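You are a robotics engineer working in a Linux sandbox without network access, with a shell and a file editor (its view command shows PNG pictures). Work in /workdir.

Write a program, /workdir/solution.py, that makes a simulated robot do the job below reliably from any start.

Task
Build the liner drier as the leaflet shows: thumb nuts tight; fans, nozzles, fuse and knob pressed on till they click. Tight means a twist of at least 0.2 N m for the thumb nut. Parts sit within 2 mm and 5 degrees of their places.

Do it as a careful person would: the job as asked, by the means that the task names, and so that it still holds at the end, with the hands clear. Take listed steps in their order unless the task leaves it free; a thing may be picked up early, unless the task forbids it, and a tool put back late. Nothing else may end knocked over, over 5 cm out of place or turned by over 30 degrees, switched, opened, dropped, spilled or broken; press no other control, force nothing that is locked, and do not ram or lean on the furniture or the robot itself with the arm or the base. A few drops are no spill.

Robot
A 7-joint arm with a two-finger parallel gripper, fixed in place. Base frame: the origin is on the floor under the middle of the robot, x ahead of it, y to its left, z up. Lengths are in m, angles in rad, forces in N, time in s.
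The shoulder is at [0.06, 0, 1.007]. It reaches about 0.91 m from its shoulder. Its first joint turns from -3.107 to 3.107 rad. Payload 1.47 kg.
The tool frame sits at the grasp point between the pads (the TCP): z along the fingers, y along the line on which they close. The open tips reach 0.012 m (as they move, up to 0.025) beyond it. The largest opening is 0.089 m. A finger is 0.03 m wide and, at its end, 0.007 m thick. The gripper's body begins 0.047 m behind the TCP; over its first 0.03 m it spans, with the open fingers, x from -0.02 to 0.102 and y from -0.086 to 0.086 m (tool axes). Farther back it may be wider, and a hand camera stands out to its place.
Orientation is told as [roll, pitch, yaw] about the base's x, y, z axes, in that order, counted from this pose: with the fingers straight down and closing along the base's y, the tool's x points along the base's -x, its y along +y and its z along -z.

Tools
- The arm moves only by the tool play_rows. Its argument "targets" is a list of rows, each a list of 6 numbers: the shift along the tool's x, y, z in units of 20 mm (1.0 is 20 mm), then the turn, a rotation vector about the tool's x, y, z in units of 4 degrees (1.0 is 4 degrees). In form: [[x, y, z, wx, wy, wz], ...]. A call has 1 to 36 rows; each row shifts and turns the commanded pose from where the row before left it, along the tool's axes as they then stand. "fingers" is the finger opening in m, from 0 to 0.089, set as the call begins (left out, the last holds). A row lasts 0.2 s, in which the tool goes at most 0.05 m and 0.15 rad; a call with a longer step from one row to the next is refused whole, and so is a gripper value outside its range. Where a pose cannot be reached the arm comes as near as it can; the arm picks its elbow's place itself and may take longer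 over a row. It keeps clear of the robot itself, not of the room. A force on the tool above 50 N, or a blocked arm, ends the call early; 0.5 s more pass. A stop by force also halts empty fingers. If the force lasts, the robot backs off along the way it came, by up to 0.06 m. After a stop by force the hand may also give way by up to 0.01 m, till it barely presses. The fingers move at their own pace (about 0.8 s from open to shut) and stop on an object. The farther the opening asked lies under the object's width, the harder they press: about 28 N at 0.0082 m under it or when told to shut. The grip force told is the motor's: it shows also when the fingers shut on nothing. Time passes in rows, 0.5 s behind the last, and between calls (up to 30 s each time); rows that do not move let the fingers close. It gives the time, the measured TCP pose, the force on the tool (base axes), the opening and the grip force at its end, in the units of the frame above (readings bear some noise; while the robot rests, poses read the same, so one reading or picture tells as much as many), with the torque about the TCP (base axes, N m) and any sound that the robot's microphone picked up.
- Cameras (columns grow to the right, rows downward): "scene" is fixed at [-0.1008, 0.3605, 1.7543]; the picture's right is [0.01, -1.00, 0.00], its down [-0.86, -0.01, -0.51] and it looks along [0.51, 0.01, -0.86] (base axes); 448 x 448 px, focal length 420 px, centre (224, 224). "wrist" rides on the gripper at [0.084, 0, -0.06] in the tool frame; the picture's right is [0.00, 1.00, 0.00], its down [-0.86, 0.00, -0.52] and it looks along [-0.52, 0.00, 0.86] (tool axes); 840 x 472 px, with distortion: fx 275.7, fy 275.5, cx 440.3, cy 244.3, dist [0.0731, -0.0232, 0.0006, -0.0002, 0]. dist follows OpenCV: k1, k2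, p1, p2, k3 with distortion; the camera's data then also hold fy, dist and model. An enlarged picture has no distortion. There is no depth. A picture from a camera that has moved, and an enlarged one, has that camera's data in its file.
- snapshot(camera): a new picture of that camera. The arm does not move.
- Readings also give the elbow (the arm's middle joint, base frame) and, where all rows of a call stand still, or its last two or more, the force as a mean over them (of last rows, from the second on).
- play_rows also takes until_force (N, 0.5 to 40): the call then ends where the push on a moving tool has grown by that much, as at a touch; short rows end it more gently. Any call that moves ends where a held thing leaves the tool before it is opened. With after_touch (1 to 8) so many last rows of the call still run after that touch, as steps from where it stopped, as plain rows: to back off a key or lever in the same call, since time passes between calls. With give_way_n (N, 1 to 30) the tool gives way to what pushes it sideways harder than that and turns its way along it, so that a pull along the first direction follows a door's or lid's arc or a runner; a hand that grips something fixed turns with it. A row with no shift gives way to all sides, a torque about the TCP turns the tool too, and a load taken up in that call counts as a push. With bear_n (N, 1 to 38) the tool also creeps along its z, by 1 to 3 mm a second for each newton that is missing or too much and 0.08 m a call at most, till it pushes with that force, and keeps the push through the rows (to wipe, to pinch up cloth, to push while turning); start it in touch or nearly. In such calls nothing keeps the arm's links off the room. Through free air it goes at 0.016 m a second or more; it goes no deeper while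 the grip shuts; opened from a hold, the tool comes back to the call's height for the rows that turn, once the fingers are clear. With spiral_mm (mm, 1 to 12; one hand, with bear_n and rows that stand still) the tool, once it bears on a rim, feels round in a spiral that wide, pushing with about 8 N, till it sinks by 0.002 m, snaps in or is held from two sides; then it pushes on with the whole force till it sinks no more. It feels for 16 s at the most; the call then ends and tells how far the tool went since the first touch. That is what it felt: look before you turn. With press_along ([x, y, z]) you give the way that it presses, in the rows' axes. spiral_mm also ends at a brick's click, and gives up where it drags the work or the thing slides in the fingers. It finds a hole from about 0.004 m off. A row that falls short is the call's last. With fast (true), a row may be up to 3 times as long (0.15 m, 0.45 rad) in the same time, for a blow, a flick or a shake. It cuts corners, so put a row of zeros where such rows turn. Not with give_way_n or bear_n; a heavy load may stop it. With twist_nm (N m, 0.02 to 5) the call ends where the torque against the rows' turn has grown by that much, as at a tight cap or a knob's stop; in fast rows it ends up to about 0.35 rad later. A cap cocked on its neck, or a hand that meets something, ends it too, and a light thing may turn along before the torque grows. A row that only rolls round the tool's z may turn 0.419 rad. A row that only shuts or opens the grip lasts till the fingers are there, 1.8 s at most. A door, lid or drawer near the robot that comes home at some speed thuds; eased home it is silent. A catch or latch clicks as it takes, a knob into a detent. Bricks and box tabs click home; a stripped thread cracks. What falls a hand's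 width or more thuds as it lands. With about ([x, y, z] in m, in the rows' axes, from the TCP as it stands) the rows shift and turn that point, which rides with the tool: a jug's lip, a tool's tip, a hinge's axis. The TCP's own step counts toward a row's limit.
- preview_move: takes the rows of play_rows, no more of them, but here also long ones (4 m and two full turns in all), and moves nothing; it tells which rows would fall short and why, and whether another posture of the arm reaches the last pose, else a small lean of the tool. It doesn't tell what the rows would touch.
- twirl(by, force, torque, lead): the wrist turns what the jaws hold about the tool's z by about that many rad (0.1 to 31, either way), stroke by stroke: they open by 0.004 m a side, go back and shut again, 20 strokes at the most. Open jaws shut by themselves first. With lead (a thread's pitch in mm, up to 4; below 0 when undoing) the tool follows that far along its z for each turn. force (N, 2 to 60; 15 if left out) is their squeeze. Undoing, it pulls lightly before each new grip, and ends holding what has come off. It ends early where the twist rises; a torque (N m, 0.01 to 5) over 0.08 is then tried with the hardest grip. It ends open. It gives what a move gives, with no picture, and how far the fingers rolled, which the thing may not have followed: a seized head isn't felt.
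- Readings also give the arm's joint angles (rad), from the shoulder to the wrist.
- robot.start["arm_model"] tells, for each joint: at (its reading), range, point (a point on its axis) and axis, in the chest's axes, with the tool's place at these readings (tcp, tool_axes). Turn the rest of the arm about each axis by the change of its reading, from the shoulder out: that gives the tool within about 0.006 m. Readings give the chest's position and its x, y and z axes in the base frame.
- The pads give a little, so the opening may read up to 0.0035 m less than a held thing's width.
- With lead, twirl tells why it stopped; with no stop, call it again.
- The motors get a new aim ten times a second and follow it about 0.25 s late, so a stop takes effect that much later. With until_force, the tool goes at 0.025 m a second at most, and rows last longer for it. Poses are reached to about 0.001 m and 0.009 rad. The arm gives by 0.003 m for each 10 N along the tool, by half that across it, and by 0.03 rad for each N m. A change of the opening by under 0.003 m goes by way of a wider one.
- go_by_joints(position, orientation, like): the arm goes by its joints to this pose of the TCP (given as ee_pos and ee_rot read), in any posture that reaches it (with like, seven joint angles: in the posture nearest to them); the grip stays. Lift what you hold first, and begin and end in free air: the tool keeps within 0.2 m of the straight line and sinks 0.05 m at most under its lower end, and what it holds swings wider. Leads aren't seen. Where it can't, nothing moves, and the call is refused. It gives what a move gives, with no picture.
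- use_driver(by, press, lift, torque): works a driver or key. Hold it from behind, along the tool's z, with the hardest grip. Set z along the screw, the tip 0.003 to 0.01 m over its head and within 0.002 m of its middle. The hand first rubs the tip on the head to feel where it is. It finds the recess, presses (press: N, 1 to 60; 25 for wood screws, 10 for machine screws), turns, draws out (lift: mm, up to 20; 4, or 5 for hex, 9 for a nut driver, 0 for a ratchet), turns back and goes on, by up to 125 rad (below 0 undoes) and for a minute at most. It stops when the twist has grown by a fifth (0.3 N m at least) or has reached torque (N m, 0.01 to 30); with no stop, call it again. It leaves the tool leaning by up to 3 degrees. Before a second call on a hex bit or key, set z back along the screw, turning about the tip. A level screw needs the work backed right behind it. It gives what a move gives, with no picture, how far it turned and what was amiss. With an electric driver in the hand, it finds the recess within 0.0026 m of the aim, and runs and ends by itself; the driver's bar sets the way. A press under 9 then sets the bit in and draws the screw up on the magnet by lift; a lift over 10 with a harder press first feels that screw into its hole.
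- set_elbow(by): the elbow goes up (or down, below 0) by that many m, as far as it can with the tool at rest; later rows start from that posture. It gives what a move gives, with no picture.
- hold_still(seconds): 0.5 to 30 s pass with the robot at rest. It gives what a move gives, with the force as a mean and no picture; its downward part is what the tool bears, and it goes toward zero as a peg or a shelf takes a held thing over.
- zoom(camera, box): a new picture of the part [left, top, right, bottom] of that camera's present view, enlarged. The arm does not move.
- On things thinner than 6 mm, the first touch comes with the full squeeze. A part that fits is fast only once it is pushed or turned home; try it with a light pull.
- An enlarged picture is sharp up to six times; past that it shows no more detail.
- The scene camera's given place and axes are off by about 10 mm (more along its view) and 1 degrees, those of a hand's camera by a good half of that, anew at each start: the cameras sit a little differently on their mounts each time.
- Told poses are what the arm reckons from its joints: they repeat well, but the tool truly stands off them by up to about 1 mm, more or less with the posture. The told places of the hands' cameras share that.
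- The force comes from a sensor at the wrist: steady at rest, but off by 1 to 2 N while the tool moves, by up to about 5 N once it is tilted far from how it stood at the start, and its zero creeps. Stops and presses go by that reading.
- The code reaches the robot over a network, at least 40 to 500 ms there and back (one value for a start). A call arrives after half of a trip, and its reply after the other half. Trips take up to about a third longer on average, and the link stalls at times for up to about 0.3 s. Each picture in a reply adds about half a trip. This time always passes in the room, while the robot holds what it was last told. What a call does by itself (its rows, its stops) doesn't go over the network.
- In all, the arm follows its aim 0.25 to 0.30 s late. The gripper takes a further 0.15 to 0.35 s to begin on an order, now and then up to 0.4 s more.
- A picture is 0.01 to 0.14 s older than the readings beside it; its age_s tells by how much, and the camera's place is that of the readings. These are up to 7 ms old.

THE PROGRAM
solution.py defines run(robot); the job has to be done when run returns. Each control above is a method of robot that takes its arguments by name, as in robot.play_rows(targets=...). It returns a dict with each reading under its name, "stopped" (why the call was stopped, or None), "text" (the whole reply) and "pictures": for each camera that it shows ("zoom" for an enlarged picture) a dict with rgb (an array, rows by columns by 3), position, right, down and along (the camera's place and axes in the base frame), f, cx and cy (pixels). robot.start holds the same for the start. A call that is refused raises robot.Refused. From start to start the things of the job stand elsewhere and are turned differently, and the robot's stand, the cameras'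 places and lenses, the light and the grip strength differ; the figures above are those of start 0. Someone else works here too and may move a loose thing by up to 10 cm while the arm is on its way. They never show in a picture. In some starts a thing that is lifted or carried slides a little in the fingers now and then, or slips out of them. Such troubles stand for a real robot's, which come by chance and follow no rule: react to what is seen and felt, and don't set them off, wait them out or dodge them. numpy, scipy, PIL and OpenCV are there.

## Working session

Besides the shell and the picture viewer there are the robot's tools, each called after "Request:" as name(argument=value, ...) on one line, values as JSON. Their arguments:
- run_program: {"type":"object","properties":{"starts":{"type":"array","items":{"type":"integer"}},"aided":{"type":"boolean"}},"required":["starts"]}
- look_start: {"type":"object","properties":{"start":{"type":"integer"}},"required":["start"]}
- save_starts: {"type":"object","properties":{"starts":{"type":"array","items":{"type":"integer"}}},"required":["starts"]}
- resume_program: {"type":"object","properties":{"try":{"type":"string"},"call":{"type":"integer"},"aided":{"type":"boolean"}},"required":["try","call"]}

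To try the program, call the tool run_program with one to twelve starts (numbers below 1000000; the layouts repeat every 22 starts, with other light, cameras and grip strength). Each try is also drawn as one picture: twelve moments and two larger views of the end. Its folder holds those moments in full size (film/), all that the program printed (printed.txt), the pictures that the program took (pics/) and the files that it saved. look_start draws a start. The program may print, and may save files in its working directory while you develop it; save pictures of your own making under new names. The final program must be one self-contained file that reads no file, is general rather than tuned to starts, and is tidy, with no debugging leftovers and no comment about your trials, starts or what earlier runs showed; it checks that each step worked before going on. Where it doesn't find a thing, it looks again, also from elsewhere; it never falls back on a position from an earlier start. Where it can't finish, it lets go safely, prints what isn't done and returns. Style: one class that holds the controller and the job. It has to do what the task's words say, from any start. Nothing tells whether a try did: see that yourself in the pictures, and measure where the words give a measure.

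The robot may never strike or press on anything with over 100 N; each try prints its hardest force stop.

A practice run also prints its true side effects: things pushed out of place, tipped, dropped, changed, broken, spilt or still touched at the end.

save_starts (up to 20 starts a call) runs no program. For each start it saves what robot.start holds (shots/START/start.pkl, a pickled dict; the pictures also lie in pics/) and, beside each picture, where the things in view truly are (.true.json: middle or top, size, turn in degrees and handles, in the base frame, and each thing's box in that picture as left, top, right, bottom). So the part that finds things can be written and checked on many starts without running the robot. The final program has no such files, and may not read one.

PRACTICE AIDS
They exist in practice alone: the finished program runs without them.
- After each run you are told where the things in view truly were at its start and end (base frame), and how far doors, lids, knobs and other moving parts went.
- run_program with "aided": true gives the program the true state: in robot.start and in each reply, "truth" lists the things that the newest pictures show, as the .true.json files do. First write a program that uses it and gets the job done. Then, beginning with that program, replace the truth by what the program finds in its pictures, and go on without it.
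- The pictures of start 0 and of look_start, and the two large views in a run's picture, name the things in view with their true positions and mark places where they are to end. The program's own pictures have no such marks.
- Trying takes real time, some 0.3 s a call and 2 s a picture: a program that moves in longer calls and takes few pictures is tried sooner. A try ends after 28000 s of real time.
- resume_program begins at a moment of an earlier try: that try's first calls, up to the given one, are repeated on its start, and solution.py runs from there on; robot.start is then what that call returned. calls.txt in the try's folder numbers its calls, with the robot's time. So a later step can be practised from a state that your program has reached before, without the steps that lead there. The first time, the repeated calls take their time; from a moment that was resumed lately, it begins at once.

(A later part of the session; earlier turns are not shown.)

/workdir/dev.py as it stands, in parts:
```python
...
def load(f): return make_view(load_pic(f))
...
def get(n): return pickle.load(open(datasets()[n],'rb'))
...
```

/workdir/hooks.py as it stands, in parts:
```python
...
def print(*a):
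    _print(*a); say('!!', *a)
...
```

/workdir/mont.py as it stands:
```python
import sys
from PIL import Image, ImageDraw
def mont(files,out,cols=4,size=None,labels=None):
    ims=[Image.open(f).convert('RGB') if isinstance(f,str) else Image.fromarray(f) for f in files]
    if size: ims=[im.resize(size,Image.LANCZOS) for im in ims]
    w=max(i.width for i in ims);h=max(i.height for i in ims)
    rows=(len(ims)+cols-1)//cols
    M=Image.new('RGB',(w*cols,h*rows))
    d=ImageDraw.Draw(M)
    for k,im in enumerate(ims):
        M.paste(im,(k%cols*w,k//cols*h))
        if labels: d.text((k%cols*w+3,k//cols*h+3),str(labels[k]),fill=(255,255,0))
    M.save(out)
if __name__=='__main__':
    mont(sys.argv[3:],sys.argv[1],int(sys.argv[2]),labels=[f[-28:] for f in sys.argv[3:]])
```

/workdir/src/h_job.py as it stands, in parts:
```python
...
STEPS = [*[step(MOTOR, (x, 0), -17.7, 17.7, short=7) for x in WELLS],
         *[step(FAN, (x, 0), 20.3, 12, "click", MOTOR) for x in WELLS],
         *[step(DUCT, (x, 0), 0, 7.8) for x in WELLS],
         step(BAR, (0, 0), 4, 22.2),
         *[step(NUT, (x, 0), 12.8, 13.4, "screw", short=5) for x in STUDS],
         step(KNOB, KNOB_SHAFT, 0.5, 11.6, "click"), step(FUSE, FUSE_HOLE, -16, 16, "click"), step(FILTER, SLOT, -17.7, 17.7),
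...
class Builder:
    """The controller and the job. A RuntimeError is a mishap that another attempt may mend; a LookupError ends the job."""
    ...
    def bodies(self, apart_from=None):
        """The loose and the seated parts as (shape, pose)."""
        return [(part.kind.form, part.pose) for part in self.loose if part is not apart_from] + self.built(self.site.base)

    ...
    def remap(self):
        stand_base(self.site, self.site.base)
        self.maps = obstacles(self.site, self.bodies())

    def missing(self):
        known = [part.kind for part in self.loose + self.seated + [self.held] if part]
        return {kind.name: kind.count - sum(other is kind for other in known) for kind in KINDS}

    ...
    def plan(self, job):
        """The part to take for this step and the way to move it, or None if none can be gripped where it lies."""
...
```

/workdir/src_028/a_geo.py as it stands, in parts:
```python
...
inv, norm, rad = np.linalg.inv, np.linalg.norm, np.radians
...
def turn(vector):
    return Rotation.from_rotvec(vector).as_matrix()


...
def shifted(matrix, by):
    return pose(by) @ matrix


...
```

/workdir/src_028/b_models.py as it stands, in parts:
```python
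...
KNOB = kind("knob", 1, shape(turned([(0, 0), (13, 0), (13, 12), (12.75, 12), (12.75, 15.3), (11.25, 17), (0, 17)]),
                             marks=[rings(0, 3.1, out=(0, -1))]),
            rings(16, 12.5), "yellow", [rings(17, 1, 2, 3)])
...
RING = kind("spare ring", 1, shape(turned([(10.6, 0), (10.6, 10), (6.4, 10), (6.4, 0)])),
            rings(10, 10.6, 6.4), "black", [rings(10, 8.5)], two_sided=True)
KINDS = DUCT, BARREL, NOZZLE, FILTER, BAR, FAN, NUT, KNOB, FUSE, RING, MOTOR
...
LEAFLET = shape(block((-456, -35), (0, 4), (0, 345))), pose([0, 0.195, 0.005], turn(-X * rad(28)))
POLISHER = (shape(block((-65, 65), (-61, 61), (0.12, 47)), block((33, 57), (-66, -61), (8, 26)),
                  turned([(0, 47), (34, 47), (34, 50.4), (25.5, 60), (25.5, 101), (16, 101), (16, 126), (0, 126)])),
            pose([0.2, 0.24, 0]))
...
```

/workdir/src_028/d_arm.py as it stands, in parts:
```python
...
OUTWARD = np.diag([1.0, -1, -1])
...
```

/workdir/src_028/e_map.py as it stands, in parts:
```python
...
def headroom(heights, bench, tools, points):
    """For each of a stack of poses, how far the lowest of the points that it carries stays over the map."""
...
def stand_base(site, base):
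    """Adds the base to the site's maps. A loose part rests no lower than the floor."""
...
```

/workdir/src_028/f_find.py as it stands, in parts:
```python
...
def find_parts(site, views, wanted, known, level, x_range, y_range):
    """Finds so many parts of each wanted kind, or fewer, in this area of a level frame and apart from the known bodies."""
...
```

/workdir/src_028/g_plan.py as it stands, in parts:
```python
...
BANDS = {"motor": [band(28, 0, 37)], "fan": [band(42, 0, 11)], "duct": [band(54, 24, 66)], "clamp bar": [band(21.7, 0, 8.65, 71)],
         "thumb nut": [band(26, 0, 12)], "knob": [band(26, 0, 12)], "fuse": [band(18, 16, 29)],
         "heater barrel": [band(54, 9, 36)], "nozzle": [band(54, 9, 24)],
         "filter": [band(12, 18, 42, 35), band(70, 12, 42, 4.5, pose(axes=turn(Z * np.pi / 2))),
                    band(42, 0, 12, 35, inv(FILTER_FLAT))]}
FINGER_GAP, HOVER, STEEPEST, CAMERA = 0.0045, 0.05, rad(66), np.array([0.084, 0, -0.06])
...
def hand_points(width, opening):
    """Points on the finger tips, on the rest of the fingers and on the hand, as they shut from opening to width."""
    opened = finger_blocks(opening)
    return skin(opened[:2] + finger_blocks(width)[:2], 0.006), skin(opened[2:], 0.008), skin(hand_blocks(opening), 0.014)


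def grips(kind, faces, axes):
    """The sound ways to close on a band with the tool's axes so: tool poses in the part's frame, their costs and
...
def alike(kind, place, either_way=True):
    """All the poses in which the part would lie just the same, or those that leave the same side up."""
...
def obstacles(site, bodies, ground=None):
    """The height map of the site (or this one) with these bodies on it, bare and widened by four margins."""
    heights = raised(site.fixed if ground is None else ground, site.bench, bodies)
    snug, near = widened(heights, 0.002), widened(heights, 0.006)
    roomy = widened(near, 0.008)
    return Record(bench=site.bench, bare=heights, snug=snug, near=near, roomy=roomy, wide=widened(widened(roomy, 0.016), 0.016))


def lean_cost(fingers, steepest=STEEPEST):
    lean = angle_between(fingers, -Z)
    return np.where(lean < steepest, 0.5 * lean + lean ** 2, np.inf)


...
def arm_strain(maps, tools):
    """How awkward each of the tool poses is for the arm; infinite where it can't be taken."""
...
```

View /workdir/runs/031_start60/film.png

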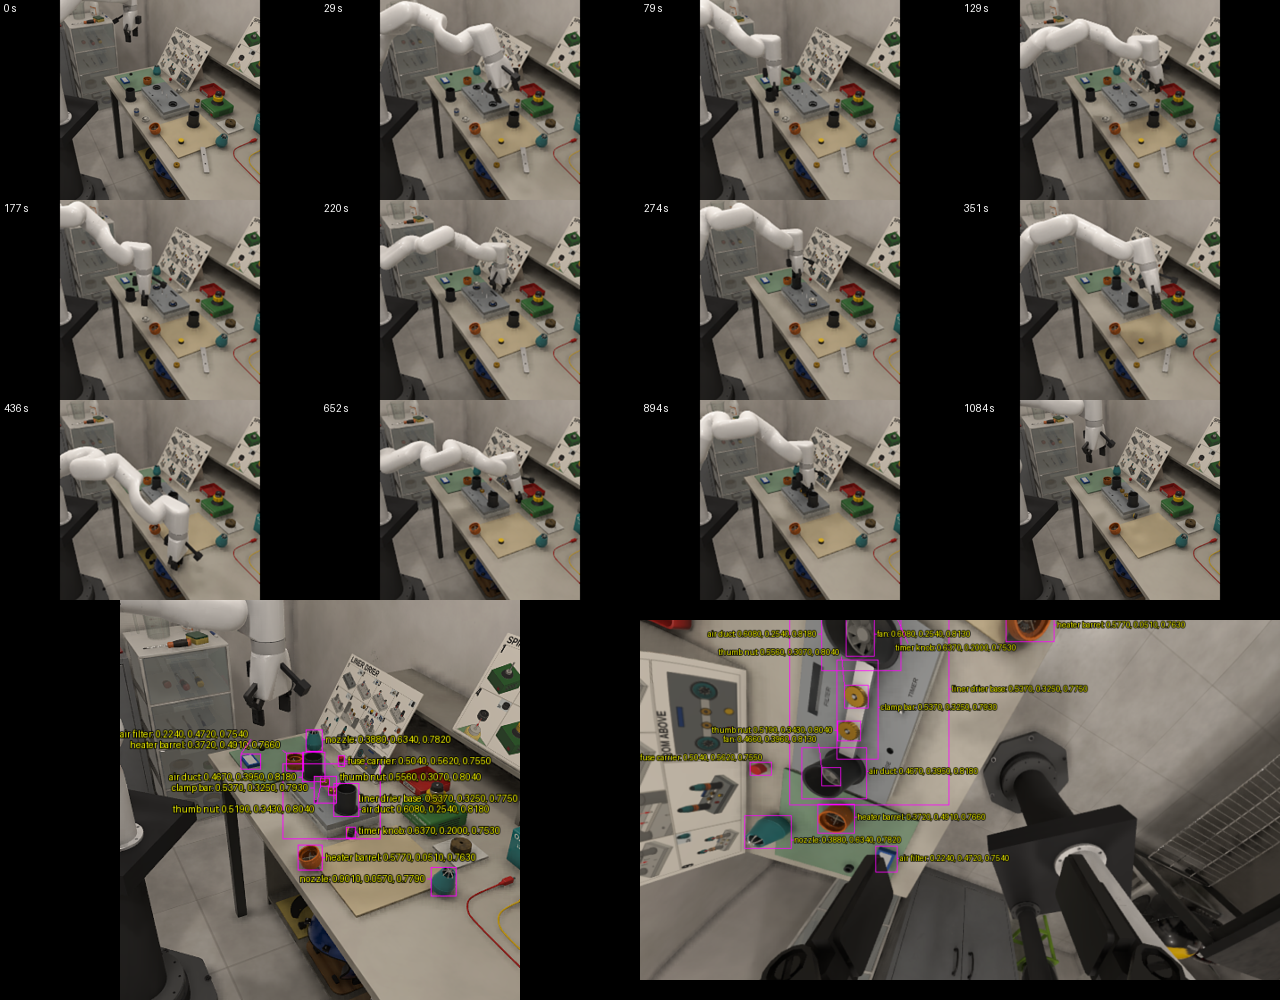

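```bash
cd /workdir && python3 m.py 031_start60 2 'o0369*' 'o0377*' 'o0380*' 'o0388*'; cat dev.py | head -60; cat src/e_map.py
```

```text
4
import glob,json,sys,os,pickle,time
from PIL import Image
_src=sorted(glob.glob('/workdir/src/*.py'))
for _f in _src: exec(compile(open(_f).read(),_f,'exec'),globals())
from mont import mont
np.set_printoptions(precision=4,suppress=True,linewidth=170)
def load_pic(f):
    d=json.load(open(f.replace('.png','.json'))); d['rgb']=np.array(Image.open(f).convert('RGB')); return d
def load(f): return make_view(load_pic(f))
def draw(view,bodies,spread=0.25,img=None,up=1,screens=()):
    im=view.rgb.copy() if img is None else img
    if up!=1: im=cv2.resize(im,None,fx=up,fy=up,interpolation=cv2.INTER_CUBIC)
    for form,place in bodies:
        e=visible_edges(form,place,view,screens)
        if len(e)<1: continue
        pts,off,ac,w=match_edges(view,place,e,spread*MM)
        px=(project(view,pts)[0]+.5)*up-.5
        for p,k in zip(px,w): cv2.circle(im,(int(p[0]*16),int(p[1]*16)),16,(0,255,0) if k>.4 else (255,0,255),-1,cv2.LINE_AA,4)
    return im
def crop(view,im,P,half,size=400,up=1):
    px,d=project(view,np.array(P)); h=half*view.f/d*up; px=px*up
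    M=np.array([[size/2/h,0,size/2-px[0]*size/2/h],[0,size/2/h,size/2-px[1]*size/2/h]])
    return cv2.warpAffine(im,M,(size,size),flags=cv2.INTER_CUBIC)
def fit_dims(make,dims,free,groups,spreads=(1,.5,.3,.2,.15),hold=(0.02,)*3+(1,)*3):
    """groups: list of [pose, views]; alternates with a joint solve on dims (mm)."""
    dims=dict(dims)
    for sp in spreads:
      for it in range(3):
        form=make(**dims); n=len(free); N=n+6*len(groups); H=np.zeros((N,N)); g=np.zeros(N)
        H[:n,:n]=np.eye(n)/1.0**2
        forms=[make(**{**dims,k:dims[k]+1e-4}) for k in free]
        for gi,G in enumerate(groups):
            s=slice(n+6*gi,n+6*gi+6); H[s,s]+=np.diag(1/np.square(hold))
            for v in G[1]:
                eye=carry(inv(G[0]),v.camera[:3,3])
                al=lambda f:np.vstack([f.edges]+[outline(x,eye) for x in f.solids if x.profile is not None])
                E=al(form); ok=inside(v,project(v,carry(G[0],E[:,:3]))[0])&~hidden(carry(G[0],E[:,:3]+.15*MM*E[:,6:]),v.camera[:3,3],[(form,G[0])]+v.screens)
                if ok.sum()<5: continue
                pts,off,ac,w=match_edges(v,G[0],E[ok],sp*MM)
                J=np.zeros((len(pts),N)); J[:,s]=np.c_[ac,np.cross(pts-G[0][:3,3],ac)]
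                for k,f in enumerate(forms):
                    E2=al(f)
                    if len(E2)==len(E): J[:,k]=np.sum(((E2[ok,:3]-E[ok,:3])/1e-4)@G[0][:3,:3].T*ac,1)
                W=J.T*w/(2*sp*MM)**2; H+=W@J; g+=W@off
        d=np.linalg.solve(H,g)
        for k,name in enumerate(free): dims[name]+=d[k]
        for gi,G in enumerate(groups): G[0]=nudged(G[0],d[n+6*gi:n+6*gi+6])
    sd=np.sqrt(np.diag(np.linalg.inv(H))[:n])
    print({k:(round(float(dims[k]),2),round(float(s),2)) for k,s in zip(free,sd)})
    return dims
import types
class _U(pickle.Unpickler):
    def find_class(s,m,n):
        return super().find_class(m,n)
def datasets():
    D={}
    for f in sorted(glob.glob('/workdir/runs/0*_start*/data.pkl')):
        D[int(f.split('_start')[1].split('/')[0])]=f
    return dict(sorted(D.items()))
def get(n): return pickle.load(open(datasets()[n],'rb'))
# ---------------------------------------------------------------- the height map of the bench

CELL, MAP_CORNER, MAP_SIZE = 0.002, np.array([-0.8, -0.5]), (900, 480)


def ticks(start, end, spacing):
    return np.linspace(start, end, int(np.ceil(norm(np.subtract(end, start)) / spacing)) + 1)


def skin(solids, spacing):
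    """Points spread over the outside of solids. Turned ones are taken as closed at both ends."""
    clouds = []
    for solid in solids:
        if solid.profile is None:
            for axis in range(3):
                spans = [(a, b) if i == axis else ticks(a, b, spacing) for i, (a, b) in enumerate(zip(solid.low, solid.high))]
                clouds.append(np.stack(np.meshgrid(*spans), axis=-1).reshape(-1, 3))
        else:
            corners = np.vstack([[0, solid.low[2]], solid.profile[:solid.profile[:, 1].argmax() + 1], [0, solid.high[2]]])
            for radius, height in np.vstack([ticks(a, b, spacing) for a, b in zip(corners, corners[1:])]):
                clouds.append(heading(ticks(0, 2 * np.pi, spacing / max(radius, 1e-6))) * radius + Z * height + solid.at)
    return np.vstack(clouds)


def skin_of(form, spacing):
    if spacing not in form.skins:
        form.skins[spacing] = skin(form.whole, spacing)
    return form.skins[spacing]


def cells_of(bench, points):
    flat = (points[..., :2] - bench[:2, 3]) @ bench[:2, :2]
    index = np.clip(np.rint((flat - MAP_CORNER) / CELL).astype(int), 0, np.subtract(MAP_SIZE, 1))
    return index[..., 0], index[..., 1]


def raised(heights, bench, bodies):
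    """The height map with these (shape, pose) bodies added."""
    heights = heights.copy()
    for form, place in bodies:
        points = carry(place, skin_of(form, 0.7 * CELL))
        np.maximum.at(heights, cells_of(bench, points), points[:, 2].astype(np.float32))
    return heights


def widened(heights, margin):
    size = 2 * int(round(margin / CELL)) + 1
    return cv2.dilate(heights, cv2.getStructuringElement(cv2.MORPH_ELLIPSE, (size, size)))


def headroom(heights, bench, tools, points):
    """For each of a stack of poses, how far the lowest of the points that it carries stays over the map."""
    local = inv(bench) @ tools
    local[:, :2, 3] -= MAP_CORNER - CELL / 2
    local[:, :2] /= CELL
    local[:, 2, 3] += bench[2, 3]
    x, y, z = (local[:, :3].astype(np.float32) @ np.c_[points, np.ones(len(points))].T.astype(np.float32)).transpose(1, 0, 2)
    under = heights[np.clip(x.astype(int), 0, MAP_SIZE[0] - 1), np.clip(y.astype(int), 0, MAP_SIZE[1] - 1)]
    return (z - under).min(axis=1)


def survey_site(views, guess):
    """The bench's frame with two height maps: the floor that parts lie on, and all that is fixed."""
    flat = (0.02, 0.02, 1e-5, 1e-4, 1e-4, 1)
    starts = level_guesses(views, guess, (-0.1, 0.1), (-0.1, 0.1), TABLE.edges[TABLE.edges[:, 2] < 0.2 * MM][::2],
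                           rad(np.arange(-8, 8.1, 0.5)), 3, 0.004)
    bench = max((fit(TABLE, start, views, (8, 4, 2, 1), flat) for start in starts + [guess]), key=lambda r: r.share).pose
    bench = pose([*bench[:2, 3], guess[2, 3]], turn(Z * np.arctan2(bench[1, 0], bench[0, 0])))
    x, y = np.meshgrid(*[corner + np.arange(size) * CELL for corner, size in zip(MAP_CORNER, MAP_SIZE)], indexing="ij")
    floor = np.where((x > TABLE_CORNER[0]) & (y > TABLE_CORNER[1]), bench[2, 3], bench[2, 3] - 0.1).astype(np.float32)
    low, rim = [(TABLE, bench)], rectangle((-124.5, 124.5), (-134.5, 134.5), 8)[::2]
    for side in (-0.5 * BOARD_SPACING, 0.5 * BOARD_SPACING):
        starts = level_guesses(views, bench, (side - 0.12, side + 0.12), (-0.12, 0.12), rim, rad(np.arange(-20, 20.1)), 1, 0.004)
        low += [(BOARD, fit(BOARD, start, views, (4, 2, 1), flat).pose) for start in starts]
    tall = [(form, fit(form, bench @ place, views, (12, 8, 4, 2, 1), flat).pose) for form, place in (LEAFLET, POLISHER)]
    floor = raised(floor, bench, low)
    fixed = raised(floor, bench, tall)
    for solid in BACK_ROW.solids:
        within = (x >= solid.low[0]) & (x <= solid.high[0]) & (y >= solid.low[1]) & (y <= solid.high[1])
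        fixed[within] = np.maximum(fixed[within], bench[2, 3] + solid.high[2])
    return Record(bench=bench, bare_floor=floor, bare_fixed=fixed, tall=tall)


def brim(site, bodies):
    """How high a loose part may rest, with these bodies on the bench."""
    return widened(raised(site.stand, site.bench, bodies), 0.004)


def stand_base(site, base):
    """Adds the base to the site's maps. A loose part rests no lower than the floor."""
    floor = raised(site.bare_floor, site.bench, [(SLAB, base)])
    hollow = raised(np.zeros_like(floor), site.bench, [(HOLLOWS, base)]) > 0
    site.floor = -widened(-floor - hollow * np.float32(SLAB.low[2]), 0.004)
    site.stand = raised(site.bare_floor, site.bench, [(BASE, base)])
    site.base, site.fixed = base, raised(site.bare_fixed, site.bench, [(BASE, base)])
```

View /workdir/v/a.png

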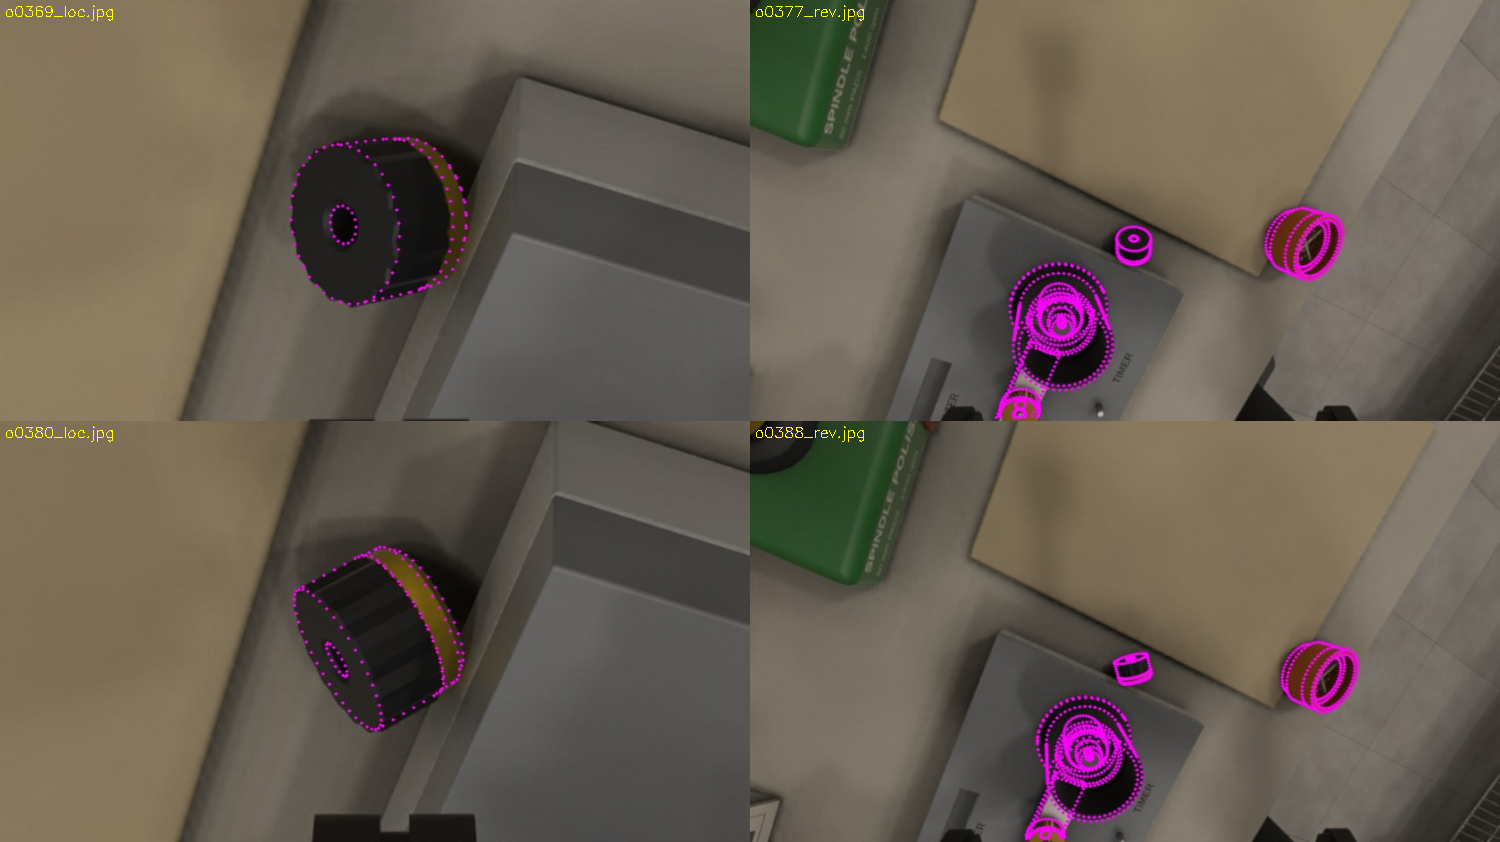

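```bash
cd /workdir; cat src/b_models.py src/d_arm.py; grep -n "def rested" -A22 src/*.py; grep -n "def squared" -A14 src/*.py
```

```text
# ---------------------------------------------------------------- the kit, the bench and the hand

BENCH_TOP, BOARD_THICKNESS, BASE_HEIGHT = 0.74, 0.008, 0.045
WELLS, STUDS, FUSE_HOLE, KNOB_SHAFT, SLOT = (-100, 100), (-26, 26), (-35, -58), (35, -58), (0, 60)


def pin(radius, height, at):
    return turned([(0, 0.12), (radius, 0.12), (radius, height - 1.1), (radius - 1, height), (0, height)], (*at, 0))


SLAB = shape(block((-144.8, 144.8), (-79.8, 79.8), (-17.7, 0)))
BASE = shape(*SLAB.solids,
             *[turned([(23, 0.12), (23, 6.7), (19, 7.8), (19, 0.12)], (x, 0, 0)) for x in WELLS],
             *[pin(3, 26.2, (x, 0)) for x in STUDS], pin(3, 12.1, KNOB_SHAFT),
             marks=[circle(14.4, (x, 0, 0)) for x in WELLS]
             + [circle(5.4, (*FUSE_HOLE, 0)), rectangle((-35.65, 35.65), (53.35, 66.65), 0)])
HOLLOWS = shape(*[pin(14.4, 2, (x, 0)) for x in WELLS], pin(5.4, 2, FUSE_HOLE), block((-35.65, 35.65), (53.35, 66.65), (0, 2)))
BOTH_WAYS = np.eye(4), pose(axes=turn(Z * np.pi))

BOARD = shape(block((-124.5, 124.5), (-134.5, 134.5), (0.12, 8)))
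BOARD_SPACING = 0.61


def kind(name, count, form, crown, colour=None, patches=(), two_sided=False):
    """One kind of part, upright on z = 0 as it is built in. Its crown is the outline that shows best from above;
    its patches are samples of the faces that have its colour."""
    patches = np.vstack([np.empty((0, 9)), *patches])
    return Record(name=name, count=count, form=form, crown=crown, colour=colour, patches=patches, two_sided=two_sided,
                  round=form.solids[0].profile is not None, mark=patches[:, :3].mean(axis=0) if len(patches) else form.middle)


def rings(height, *radii, out=(0, 1)):
    return np.vstack([circle(radius, Z * height, out) for radius in radii])


def belts(*corners):
    return np.vstack([circle(radius, Z * height, (1, 0)) for radius, height in corners])


def window(x, z):
    corners = np.array([(-x, 6, z), (x, 6, z), (x, 6, 42 - z), (-x, 6, 42 - z)])
    return np.vstack([line(corners[i - 1] * [1, y, 1], corners[i] * [1, y, 1], Y * y) for i in range(4) for y in (-1, 1)])


HUE_ANGLES = {"red": 1, "orange": -43, "yellow": -83, "teal": 174, "blue": 121}
MOTOR = kind("motor", 2, shape(turned([(0, 0), (14, 0), (14, 24), (14, 34), (14, 37), (13, 38), (2, 38), (2, 49.2),
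                                       (1.2, 50), (0, 50)])), rings(38, 13.5), "blue", [belts((14, 28), (14, 30))])
FAN = kind("fan", 2, shape(turned([(21, 0), (21, 11), (19, 11), (19, 0)]),
                           turned([(0, 0), (8, 0), (8, 12.4), (6, 16), (0, 16)])), rings(11, 21, 19, 8))
DUCT = kind("duct", 2, shape(turned([(33, 0), (33, 3.2), (27, 3.2), (27, 66), (24.2, 66), (24.2, 0)])),
            rings(66, 27, 24.2), "black")
BAR = kind("clamp bar", 1, shape(block((-71.4, 71.4), (-10.85, 10.85), (0, 8.65)),
                                 marks=[circle(3.5, (x, 0, 8.65)) for x in STUDS]),
           rectangle((-71.4, 71.4), (-10.85, 10.85), 8.65), two_sided=True)
NUT = kind("thumb nut", 2, shape(turned([(13.1, 0), (13.25, 11), (12.3, 12), (4.1, 12), (3.3, 11.2), (3.3, 0)]),
                                 marks=[rings(12, 4.05)]),
           rings(12, 12.9, 3.8), "yellow", [rings(12, 8), rings(0, 8, out=(0, -1))], two_sided=True)
KNOB = kind("knob", 1, shape(turned([(0, 0), (13, 0), (13, 12), (12.75, 12), (12.75, 15.3), (11.25, 17), (0, 17)]),
                             marks=[rings(0, 3.1, out=(0, -1))]),
            rings(16, 12.5), "yellow", [rings(17, 1, 2, 3)])
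FUSE = kind("fuse", 1, shape(turned([(0, 0), (5, 0), (5, 16), (9, 16), (9, 28.8), (7.8, 30), (0, 30)])),
            rings(29, 8.7), "red", [rings(30, 5), belts((9, 19), (9, 25))])
FILTER = kind("filter", 1, shape(block((-35, 35), (-6, 6), (0, 42)), marks=[window(30, 6)]),
              rectangle((-35, 35), (-21, 21), 12), "blue", [window(32.5, 3)], two_sided=True)
BARREL = kind("heater barrel", 2, shape(turned([(23, 0), (23, 9), (27, 9), (27, 26), (27, 36), (23.5, 36),
                                                (23.5, 26), (19, 26), (19, 0)])),
              rings(36, 27, 23.5), "orange", [rings(36, 25.2), belts((27, 14), (27, 21), (27, 31))])
NOZZLE = kind("nozzle", 2, shape(turned([(21.4, 0.6), (23, 2.1), (23, 9), (27, 9), (27, 24), (17, 58.8), (13.4, 58.8),
                                         (18.8, 24.2), (18.8, 9.4), (18.8, 0.6)]),
                                 bulk=[turned([(0, 58), (15, 58), (11, 65), (4, 69), (0, 69)])]),
              rings(58.8, 17, 13.4), "teal", [belts((27, 16)), rings(33, 24.5, out=(3, 1)), rings(47, 20.5, out=(3, 1))])
RING = kind("spare ring", 1, shape(turned([(10.6, 0), (10.6, 10), (6.4, 10), (6.4, 0)])),
            rings(10, 10.6, 6.4), "black", [rings(10, 8.5)], two_sided=True)
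KINDS = DUCT, BARREL, NOZZLE, FILTER, BAR, FAN, NUT, KNOB, FUSE, RING, MOTOR
NOZZLE_SAG = rad(16)
FILTER_FLAT = pose([0, 0.021, 0.006], turn(X * np.pi / 2))

# The bench's frame has x along the front edge and y toward the back. What stands along the back is kept clear of.
TABLE_CORNER = np.array([-0.46, -0.2])
TABLE = shape(block((298, 397), (165, 264), (0.12, 7)),
              marks=[line((x, -200, 0), (x + 290, -200, 0), spacing=8) for x in (-460, -170, 120, 410)]
              + [line((-460, -200, 0), (-460, 180, 0), spacing=6)])
LEAFLET = shape(block((-456, -35), (0, 4), (0, 345))), pose([0, 0.195, 0.005], turn(-X * rad(28)))
POLISHER = (shape(block((-65, 65), (-61, 61), (0.12, 47)), block((33, 57), (-66, -61), (8, 26)),
                  turned([(0, 47), (34, 47), (34, 50.4), (25.5, 60), (25.5, 101), (16, 101), (16, 126), (0, 126)])),
            pose([0.2, 0.24, 0]))
BACK_ROW = shape(block((-25, 105), (265, 365), (0, 32)), turned([(0, 0), (27, 0), (27, 28), (0, 28)], (347, 215, 0)),
                 block((486, 1100), (85, 222), (0, 5)), *[block((x - 8, x + 8), (215, 280), (0, 13)) for x in (490, 558, 625)],
                 block((400, 1100), (295, 380), (0, 160)), block((-460, 1100), (380, 480), (0, 600)))


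def tip_reach(width):
    """How far the finger tips stand beyond the TCP at this opening."""
    return np.sqrt(0.055 ** 2 - (width / 2 - 0.009) ** 2) - 0.030


def finger_blocks(width):
    half, tip = width / 2 / MM, tip_reach(width) / MM
    steps = ((0, 7, 17.5, 0, 15.5), (0, 13.5, 40, 17.5, 15.5), (0, 22, 50, 40, 16), (4, 34, 70, 50, 16))
    return [block((-x, x), (side * (half + inner), side * (half + outer)), (tip - back, tip - front))
            for inner, outer, back, front, x in steps for side in (-1, 1)]


def hand_blocks(width):
    knuckles = max(width / 2 / MM + 42, 62)
    return [block((-21, 21), (-52, 52), (-80, -47)), block((-16, 16), (-knuckles, knuckles), (-95, -47)),
            block((-38, 38), (-55, 55), (-135, -80)), block((-52, -20), (-18, 18), (-110, -62)),
            block((66, 108), (-16, 16), (-85, -47)), block((30, 70), (-8, 8), (-115, -72)),
            block((-45, 45), (-45, 45), (-290, -135))]


# ---------------------------------------------------------------- the arm

SHOULDER = np.array([0.06, 0, 1.007])
UPPER_ARM, FOREARM, FOREARM_BEND, WRIST_OFFSET, HAND_LENGTH = 0.2977, 0.3511, 0.2225, 0.076, 0.247
DOWN = np.diag([-1.0, 1, -1])
OUTWARD = np.diag([1.0, -1, -1])
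ROLL_LIMIT = 2.65


def bearing(points):
    return np.arctan2(points[..., 1], points[..., 0] - SHOULDER[0])


def arm_terms(tool):
    """A tool pose as seen along the arm: bearing, radius, height, lean (two numbers) and roll. With no roll
    the camera faces away from the robot; joint 7 ends shortly before it faces the robot."""
    origin = tool[:3, 3]
    local = turn(-Z * bearing(origin)) @ tool[:3, :3]
    lean = swing(-Z, local[:, 2])
    side, joint = lean.T @ local[:, 0], posture(tool[None]).roll[0]
    return np.r_[bearing(origin), np.hypot(*(origin - SHOULDER)[:2]), origin[2], turn_of(lean)[:2],
                 joint + wrap(np.arctan2(side[1], side[0]) - joint)]


def tool_from(terms):
    angle, radius, height, lean_x, lean_y, roll = terms
    return pose(heading(angle) * radius + [SHOULDER[0], 0, height],
                turn(Z * angle) @ turn([lean_x, lean_y, 0]) @ turn(Z * roll) @ OUTWARD)


def posture(tools):
    """How the arm would stand, elbow up, for a stack of tool poses: its elbow, its wrist and that joint's axis, the
    length it has to spare, and the angles of joints 5, 6 and 7."""
    origin, fingers, camera_side = tools[:, :3, 3], tools[:, :3, 2], tools[:, :3, 0]
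    neck = origin - HAND_LENGTH * fingers
    forearm = unit(neck - SHOULDER) + 0.3 * Z
    for _ in range(6):
        offset = unit(forearm - fingers * np.sum(forearm * fingers, axis=1, keepdims=True))
        wrist = neck - WRIST_OFFSET * offset
        span, way = norm(wrist - SHOULDER, axis=1, keepdims=True), unit(wrist - SHOULDER)
        level = unit(np.cross(way, Z))
        along = np.clip((UPPER_ARM ** 2 - FOREARM ** 2 + span ** 2) / (2 * span), -UPPER_ARM, UPPER_ARM)
        elbow = SHOULDER + way * along + np.cross(level, way) * np.sqrt(UPPER_ARM ** 2 - along ** 2)
        link = unit(wrist - elbow)
        forearm = link * np.cos(FOREARM_BEND) - np.cross(level, link) * np.sin(FOREARM_BEND)
    hinge = np.cross(offset, fingers)
    return Record(elbow=elbow, wrist=wrist, hinge=hinge, span=span[:, 0], spare=UPPER_ARM + FOREARM - span[:, 0],
                  twist=angle_between(hinge, -level), bend=angle_between(forearm, fingers),
                  roll=np.arctan2(np.sum(hinge * camera_side, axis=1), np.sum(offset * camera_side, axis=1)))


def elbow_up_joints(tool):
    """Roughly the joint angles of the posture that posture() describes."""
    arm = posture(tool[None])
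    elbow, wrist = arm.elbow[0] - SHOULDER, arm.wrist[0] - SHOULDER
    around = np.arctan2(wrist[1], wrist[0])
    return [around, np.arctan2(elbow @ heading(around), elbow[2]) - 0.177, 0.0,
            angle_between(elbow, wrist - elbow) + 0.4, 0.0, arm.bend[0], -arm_terms(tool)[5]]


def within_reach(tool):
    """The pose, drawn in toward the robot as far as the arm needs."""
    for _ in range(60):
        if posture(tool[None]).spare[0] > 0.004:
            break
        tool = shifted(tool, -0.004 * heading(bearing(tool[:3, 3])))
    return tool


src/f_find.py:158:def rested(site, form, place):
src/f_find.py-159-    """The pose, raised or lowered till the shape rests on the floor under it."""
src/f_find.py-160-    return shifted(place, -Z * headroom(site.floor, site.bench, place[None], skin_of(form, 0.004))[0])
src/f_find.py-161-
src/f_find.py-162-
src/f_find.py-163-def squared(kind, place):
src/f_find.py-164-    """The nearest pose in which the part stands square on one of its faces, or lies on its side."""
src/f_find.py-165-    up = place[2, :3]
src/f_find.py-166-    if kind.round and abs(up[2]) < 0.7:
src/f_find.py-167-        sag = NOZZLE_SAG if kind is NOZZLE else 0
src/f_find.py-168-        up = unit(up * [1, 1, 0]) * np.cos(sag) - Z * np.sin(sag)
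src/f_find.py-169-    else:
src/f_find.py-170-        up = np.sign(up) * (np.abs(up) == np.abs(up).max())
src/f_find.py-171-    axes = swing(place[:3, :3] @ up, Z) @ place[:3, :3] if up @ place[2, :3] < 1 - 1e-12 else place[:3, :3]
src/f_find.py-172-    return pose(carry(place, kind.form.middle) - axes @ kind.form.middle, axes)
src/f_find.py-173-
src/f_find.py-174-
src/f_find.py-175-def distance(kind, place, other):
src/f_find.py-176-    """How far the part's ends or corners are apart in two poses."""
src/f_find.py-177-    points = np.array([kind.form.low, kind.form.high]) * (Z if kind.round else 1)
src/f_find.py-178-    return norm(carry(place, points) - carry(other, points), axis=1).max()
src/f_find.py-179-
src/f_find.py-180-
src/f_find.py:163:def squared(kind, place):
src/f_find.py-164-    """The nearest pose in which the part stands square on one of its faces, or lies on its side."""
src/f_find.py-165-    up = place[2, :3]
src/f_find.py-166-    if kind.round and abs(up[2]) < 0.7:
src/f_find.py-167-        sag = NOZZLE_SAG if kind is NOZZLE else 0
src/f_find.py-168-        up = unit(up * [1, 1, 0]) * np.cos(sag) - Z * np.sin(sag)
src/f_find.py-169-    else:
src/f_find.py-170-        up = np.sign(up) * (np.abs(up) == np.abs(up).max())
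src/f_find.py-171-    axes = swing(place[:3, :3] @ up, Z) @ place[:3, :3] if up @ place[2, :3] < 1 - 1e-12 else place[:3, :3]
src/f_find.py-172-    return pose(carry(place, kind.form.middle) - axes @ kind.form.middle, axes)
src/f_find.py-173-
src/f_find.py-174-
src/f_find.py-175-def distance(kind, place, other):
src/f_find.py-176-    """How far the part's ends or corners are apart in two poses."""
src/f_find.py-177-    points = np.array([kind.form.low, kind.form.high]) * (Z if kind.round else 1)
```

```bash
cd /workdir && ./R 031_start60 366 390 60 | cut -c1-200; cat t46.py | head -40; ls t4*.py t50.py | xargs -n1 head -c 200 | head -60
```

```text
#367 play_ fingers=0 n19 p[575.5 135.4 889.3] F[-0.1 -0.1 0. ] w0.0 G20 t1031.9
   locate share 0.40 [1.06 -1.1 0.32] [0.6 -0.7 0. ] tilt 133.1
#370 play_ n4 p[589.4 138.9 810.6] F[0. 0.3 0.6] w0.0 G20 t1033.9
#371 play_ until_force=4 n11 p[588.5 140.1 778.8] F[0. -0.1 -0.1] w0.0 G20 t1036.7
#372 play_ until_force=8 n8 p[610.6 158.3 778.9] F[-0.3 -0.1 0.2] w0.0 G20 t1038.9
#373 play_ n5 p[606.3 155.2 828.3] F[-0.3 0.1 0.3] w0.0 G20 t1040.6
   shoved 373
#374 play_ fingers=0.089 n11 p[635.6 202.6 1002.7] F[0.4 0.3 0.1] w88.4 G0 t1043.5
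#376 play_ fingers=0.089 n23 p[622.4 232.9 979.7] F[0.4 -0.7 -0.4] w88.4 G0 t1048.9
   review 377 gone [] new [('knob', 0.44, [632.0, 184.0, 759.0], 124)] missing []
   plan none
#378 play_ fingers=0 n23 p[585.2 145.8 886.6] F[-0.2 -0.3 0.6] w0.0 G21 t1058.2
   locate share 0.54 [-0.09 0.48 0.34] [-1.1 -2.5 -0. ] tilt 126.8
#381 play_ n4 p[600.5 149.8 807.4] F[-0.2 -0.1 0.6] w0.0 G21 t1060.5
#382 play_ until_force=4 n10 p[599.5 149.4 777.3] F[-0.6 0.1 0.6] w0.0 G21 t1063.1
#383 play_ until_force=8 n8 p[622.1 168.1 778.3] F[-0.3 -0.7 0.5] w0.0 G21 t1065.3
#384 play_ n5 p[618.2 164.6 828.2] F[-0.2 -0.1 0.3] w0.0 G21 t1067.0
   shoved 384
#385 play_ fingers=0.089 n11 p[649.2 215.3 1002.8] F[0.3 -0.6 0.2] w88.8 G0 t1069.9
#387 play_ fingers=0.089 n23 p[635.3 247.3 979.7] F[0.1 -0.6 0.1] w88.8 G0 t1075.3
   review 388 gone [] new [('knob', 0.55, [647.0, 198.0, 753.0], 90)] missing []
   plan none
   !! Stopped: the knob can't be reached.
#389 play_ until_force=20 n5 p[635.8 246.8 1020.1] F[0.2 -0.8 -0.2] w88.8 G0 t1081.5
#390 go_by n0 p[445.4 165.7 1080.6] F[-0.1 -0.5 0.1] w88.8 G0 t1083.5
   !! Not in place: knob, fuse, filter, heater barrel, heater barrel, nozzle, nozzle.
   end cpu 58
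# replay of inspect on logged views
from dev import *
import re
res={}
for r in sys.argv[1:]:
    R='runs/'+r; V,st=runviews(r); L=[l.strip() for l in open(R+'/full.txt')]; b=Builder.__new__(Builder); b.remap=lambda:None
    for j,l in enumerate(L):
        if l.startswith('=== step'): i=int(l.split()[2])
        elif l.startswith('#'): w=float(re.search(r' w([\d.]+)',l)[1])*MM; n=int(l.split()[0][1:])
        elif l.startswith('inspect HOME') and (j+1<len(L) and L[j+1].startswith('=== step')) and os.path.exists(R+'/o%04d_insp.jpg'%(n+2)):
            s=pickle.load(gzip.open(R+'/state%02d.pkl'%(i+1))); b.site=Record(base=s['site'][3]); b.seated=STEPS[:i]; b.loose=[]
            vs=[V[n+1],V[n+2]]
            for v in vs: v.screens=[(shape(*finger_blocks(w)),v.tool)]
            x=b.inspect(STEPS[i],vs,[STEPS[i].seat]); bs=fit(BASE,b.site.base,vs,(2,1,.5,.25),LEVEL,b.bodies()+[(STEPS[i].kind.form,b.site.base@STEPS[i].seat)]).share
            res.setdefault(STEPS[i].kind.name,[]).append((x.share,float(l.split()[4]),bs))
            if not x.home: print(r,i,'NOT',x.share,l)
    cal=[V[k] for k in [int(l.split()[0]) for l in open(R+'/calls.txt') if 'zoom' in l][9:13]]; s=pickle.load(gzip.open(R+'/state00.pkl'))
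    print(r,'cal shares',[round(float(fit(BASE,s['site'][3],[v],(1,.5,.25)).share),2) for v in cal],flush=True)
for k,a in res.items(): a=np.array(a); print(k,len(a),'new',np.percentile(a[:,0],[0,50]).round(2),'old',np.percentile(a[:,1],[0,50]).round(2),'base',np.percentile(a[:,2],[0,50]).round(2))
from dev import *
d=pickle.load(open('runs/010_start0/data.pkl','rb'))
mont([v.rgb for v in d['views']+d['cal'][:2]+[d['fing']]],'v/a.png',3,size=(630,356))
print([round(v.f) for v in d['views']+d['cafrom dev import *
import gzip
st=pickle.load(open('shots/13/start.pkl','rb')); m=st['arm_model']
def fk(q):
    T=np.eye(4); pts=[];ax=[]
    for i in range(7):
        p=carry(T,np.array(m['point'][i# collect in-hand measurement cases
from dev import *
import re
cases=[]
for R in sorted(glob.glob('runs/025_*'))+sorted(glob.glob('runs/020_*'))+['runs/017_start19','runs/016_start0']:
    r=os.path.from dev import *
import re
C=pickle.load(open('v/gripcases.pkl','rb')); sel=sys.argv[1:]; cur=None; ims=[]; res=[]
for c in C:
    if sel and not any((c['run']+':%d'%c['n']).endswith(s) or s=='all' ofrom dev import *
V,st=runviews('025_start35'); site=Record(bench=st['site'][0],bare_floor=st['site'][1],bare_fixed=st['site'][2]); stand_base(site,st['site'][3])
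P=[p for k,p in st['loose'] if k=='no# arm room over all logged poses
from dev import *
from t40 import fk
import re
for R in sorted(glob.glob('runs/025_*'))+sorted(glob.glob('runs/020_*'))+['runs/017_start19','runs/016_start0','runs/016from dev import *
ims=[]
for n in map(int,sys.argv[1:]):
    d=getc(n); V=d['views']; cast=np.median([cast_of(w.rgb) for w in V],0)
    for v in V: v.cast=cast
    site=survey_site(V,d['bench']); stan# replay of inspect on logged views
from dev import *
import re
res={}
for r in sys.argv[1:]:
    R='runs/'+r; V,st=runviews(r); L=[l.strip() for l in open(R+'/full.txt')]; b=Builder.__new__(Builder);from dev import *
R='runs/026_start55/pics/'
bench=find_bench(load(R+'000_scene.png')); print(bench)
fs=sorted(glob.glob(R+'*_zoom.png'))
for ff in (fs[:9],fs[9:]):
    views=[load(f) for f in ff]
   from dev import *
import gzip,re
def dataset(R):
    st=pickle.load(gzip.open(R+'/state00.pkl'))
    log=open(R+'/log.txt').read()
    N=int(re.search(r'scan (\d+)',log)[1])
    n=sum(1 for l in open(from t48 import *
ims=[]
for R in RUNS:
    st,scan,cal,bench=dataset(R)
    vs=views_of(scan,st,np.eye(4))
    flat=(0.02, 0.02, 1e-5, 1e-4, 1e-4, 1); b=st['site'][0]; out=[]
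    rim=rectangle((-124.from dev import *
import gzip
st=pickle.load(gzip.open('runs/026_start48/state07.pkl')); print(st['cast'])
v=load('runs/026_start48/pics/264_zoom.png'); v.cast=st['cast']
for p in ((350,230),(480,300)
```

```bash
cd /workdir && cat > t51.py <<'EOF'
from dev import *
import gzip
KN={k.name:k for k in KINDS}
def builder(run,i):
    st=pickle.load(gzip.open('runs/%s/state%02d.pkl'%(run,i)))
    b=Builder.__new__(Builder); b.site=Record(bench=st['site'][0],bare_floor=st['site'][1],bare_fixed=st['site'][2]); stand_base(b.site,st['site'][3])
    b.site.tall=[(f,p) for (f,_),p in zip((LEAFLET,POLISHER),st.get('tall',[]))]
    b.loose=[Record(kind=KN[k],pose=p,share=0) for k,p in st['loose']]; b.seated=STEPS[:i]; b.held=None; b.remap(); b.st=st
    return b
if __name__=='__main__':
    b=builder('031_start60',9); part=[p for p in b.loose if p.kind is KNOB][0]
    v=load('runs/031_start60/pics/414_zoom.png'); v.camera=v.told@b.st['correction']; v.cast=b.st['cast']
    v2=load('runs/031_start60/pics/413_zoom.png'); v2.camera=v2.told@b.st['correction']; v2.cast=b.st['cast']
    b.loose.remove(part) if 0 else None
    b.loose=[p for p in b.loose if p is not part]
    ps=find_parts(b.site,[v2,v],{**b.missing(),RING.name:0},b.bodies(),shifted(b.site.bench,Z*.004),(-.5,.75),(-.22,.3))
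    print(ps); part=ps[0]; b.loose.append(part); pickle.dump(part.pose,open('v/knob31.pkl','wb'))
    print(inv(b.site.base)@part.pose)
    t=time.time(); print(b.plan(STEPS[9]),time.time()-t)
    maps=obstacles(b.site,b.bodies(part))
    # which tests kill the grips?
    kind=KNOB; starts=alike(kind,part.pose); faces=BANDS['knob'][0]; T=[]
    for tip,pitch in product((0,-12,12,-24,24),rad(np.arange(-180,180,10))):
        axes=faces.axes@turn(X*rad(tip))@turn(Y*pitch)@OUTWARD
        able=np.isfinite(lean_cost(starts[:,:3,:3]@axes[:,2]))
        poses,costs,opening=grips(kind,faces,axes)
        if len(poses) and able.any(): T.append(((starts[able,None]@poses).reshape(-1,4,4),opening))
    n=np.zeros(8,int); tot=0; solo=np.zeros(6,int)
    for tools,opening in T:
        tips,fingers,hand=hand_points(faces.width,opening)
        o=lambda h,p,l,back=0: headroom(h,maps.bench,tools,p-Z*back)>l
        M=np.array([o(maps.snug,tips,.0013),np.isfinite(arm_strain(maps,tools)),o(maps.near,hand,.005),o(maps.snug,fingers,.003),o(maps.snug,tips,.0013,.02),o(maps.near,hand,.005,HOVER)])
        tot+=len(tools); n[:6]+=np.cumprod(M,0).sum(1); solo+=(~M[:,M.sum(0)==5]).sum(1)
    print(tot,n,solo)
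EOF
python3 t51.py
```

```text
[]Traceback (most recent call last):
  File "/workdir/t51.py", line 17, in <module>
    print(ps); part=ps[0]; b.loose.append(part); pickle.dump(part.pose,open('v/knob31.pkl','wb'))
                    ~~^^^
IndexError: list index out of range
```

```bash
cd /workdir && ls runs/031_start60/pics | tail -6; grep -n "def runviews" -A14 dev.py
```

```text
426_zoom.json
426_zoom.png
432_zoom.json
432_zoom.png
434_zoom.json
434_zoom.png
81:def runviews(r):
82-    R=sorted(glob.glob('/workdir/runs/%s*'%r))[-1]; st=pickle.load(gzip.open(sorted(glob.glob(R+'/state*'))[-1]))
83-    calls=[int(l.split()[0]) for l in open(R+'/calls.txt') if 'zoom' in l]; fs=sorted(glob.glob(R+'/pics/*zoom*.png'),key=lambda f:int(os.path.basename(f).split('_')[0]))
84-    calls=calls[len(calls)-len(fs):]
85-    class V:
86-        def __getitem__(s,n):
87-            v=load(fs[calls.index(n)]); v.camera=v.told@st['correction']; v.cast=st['cast']; v.tool=v.told@inv(st['mount']); return v
88-    return V(),st
```

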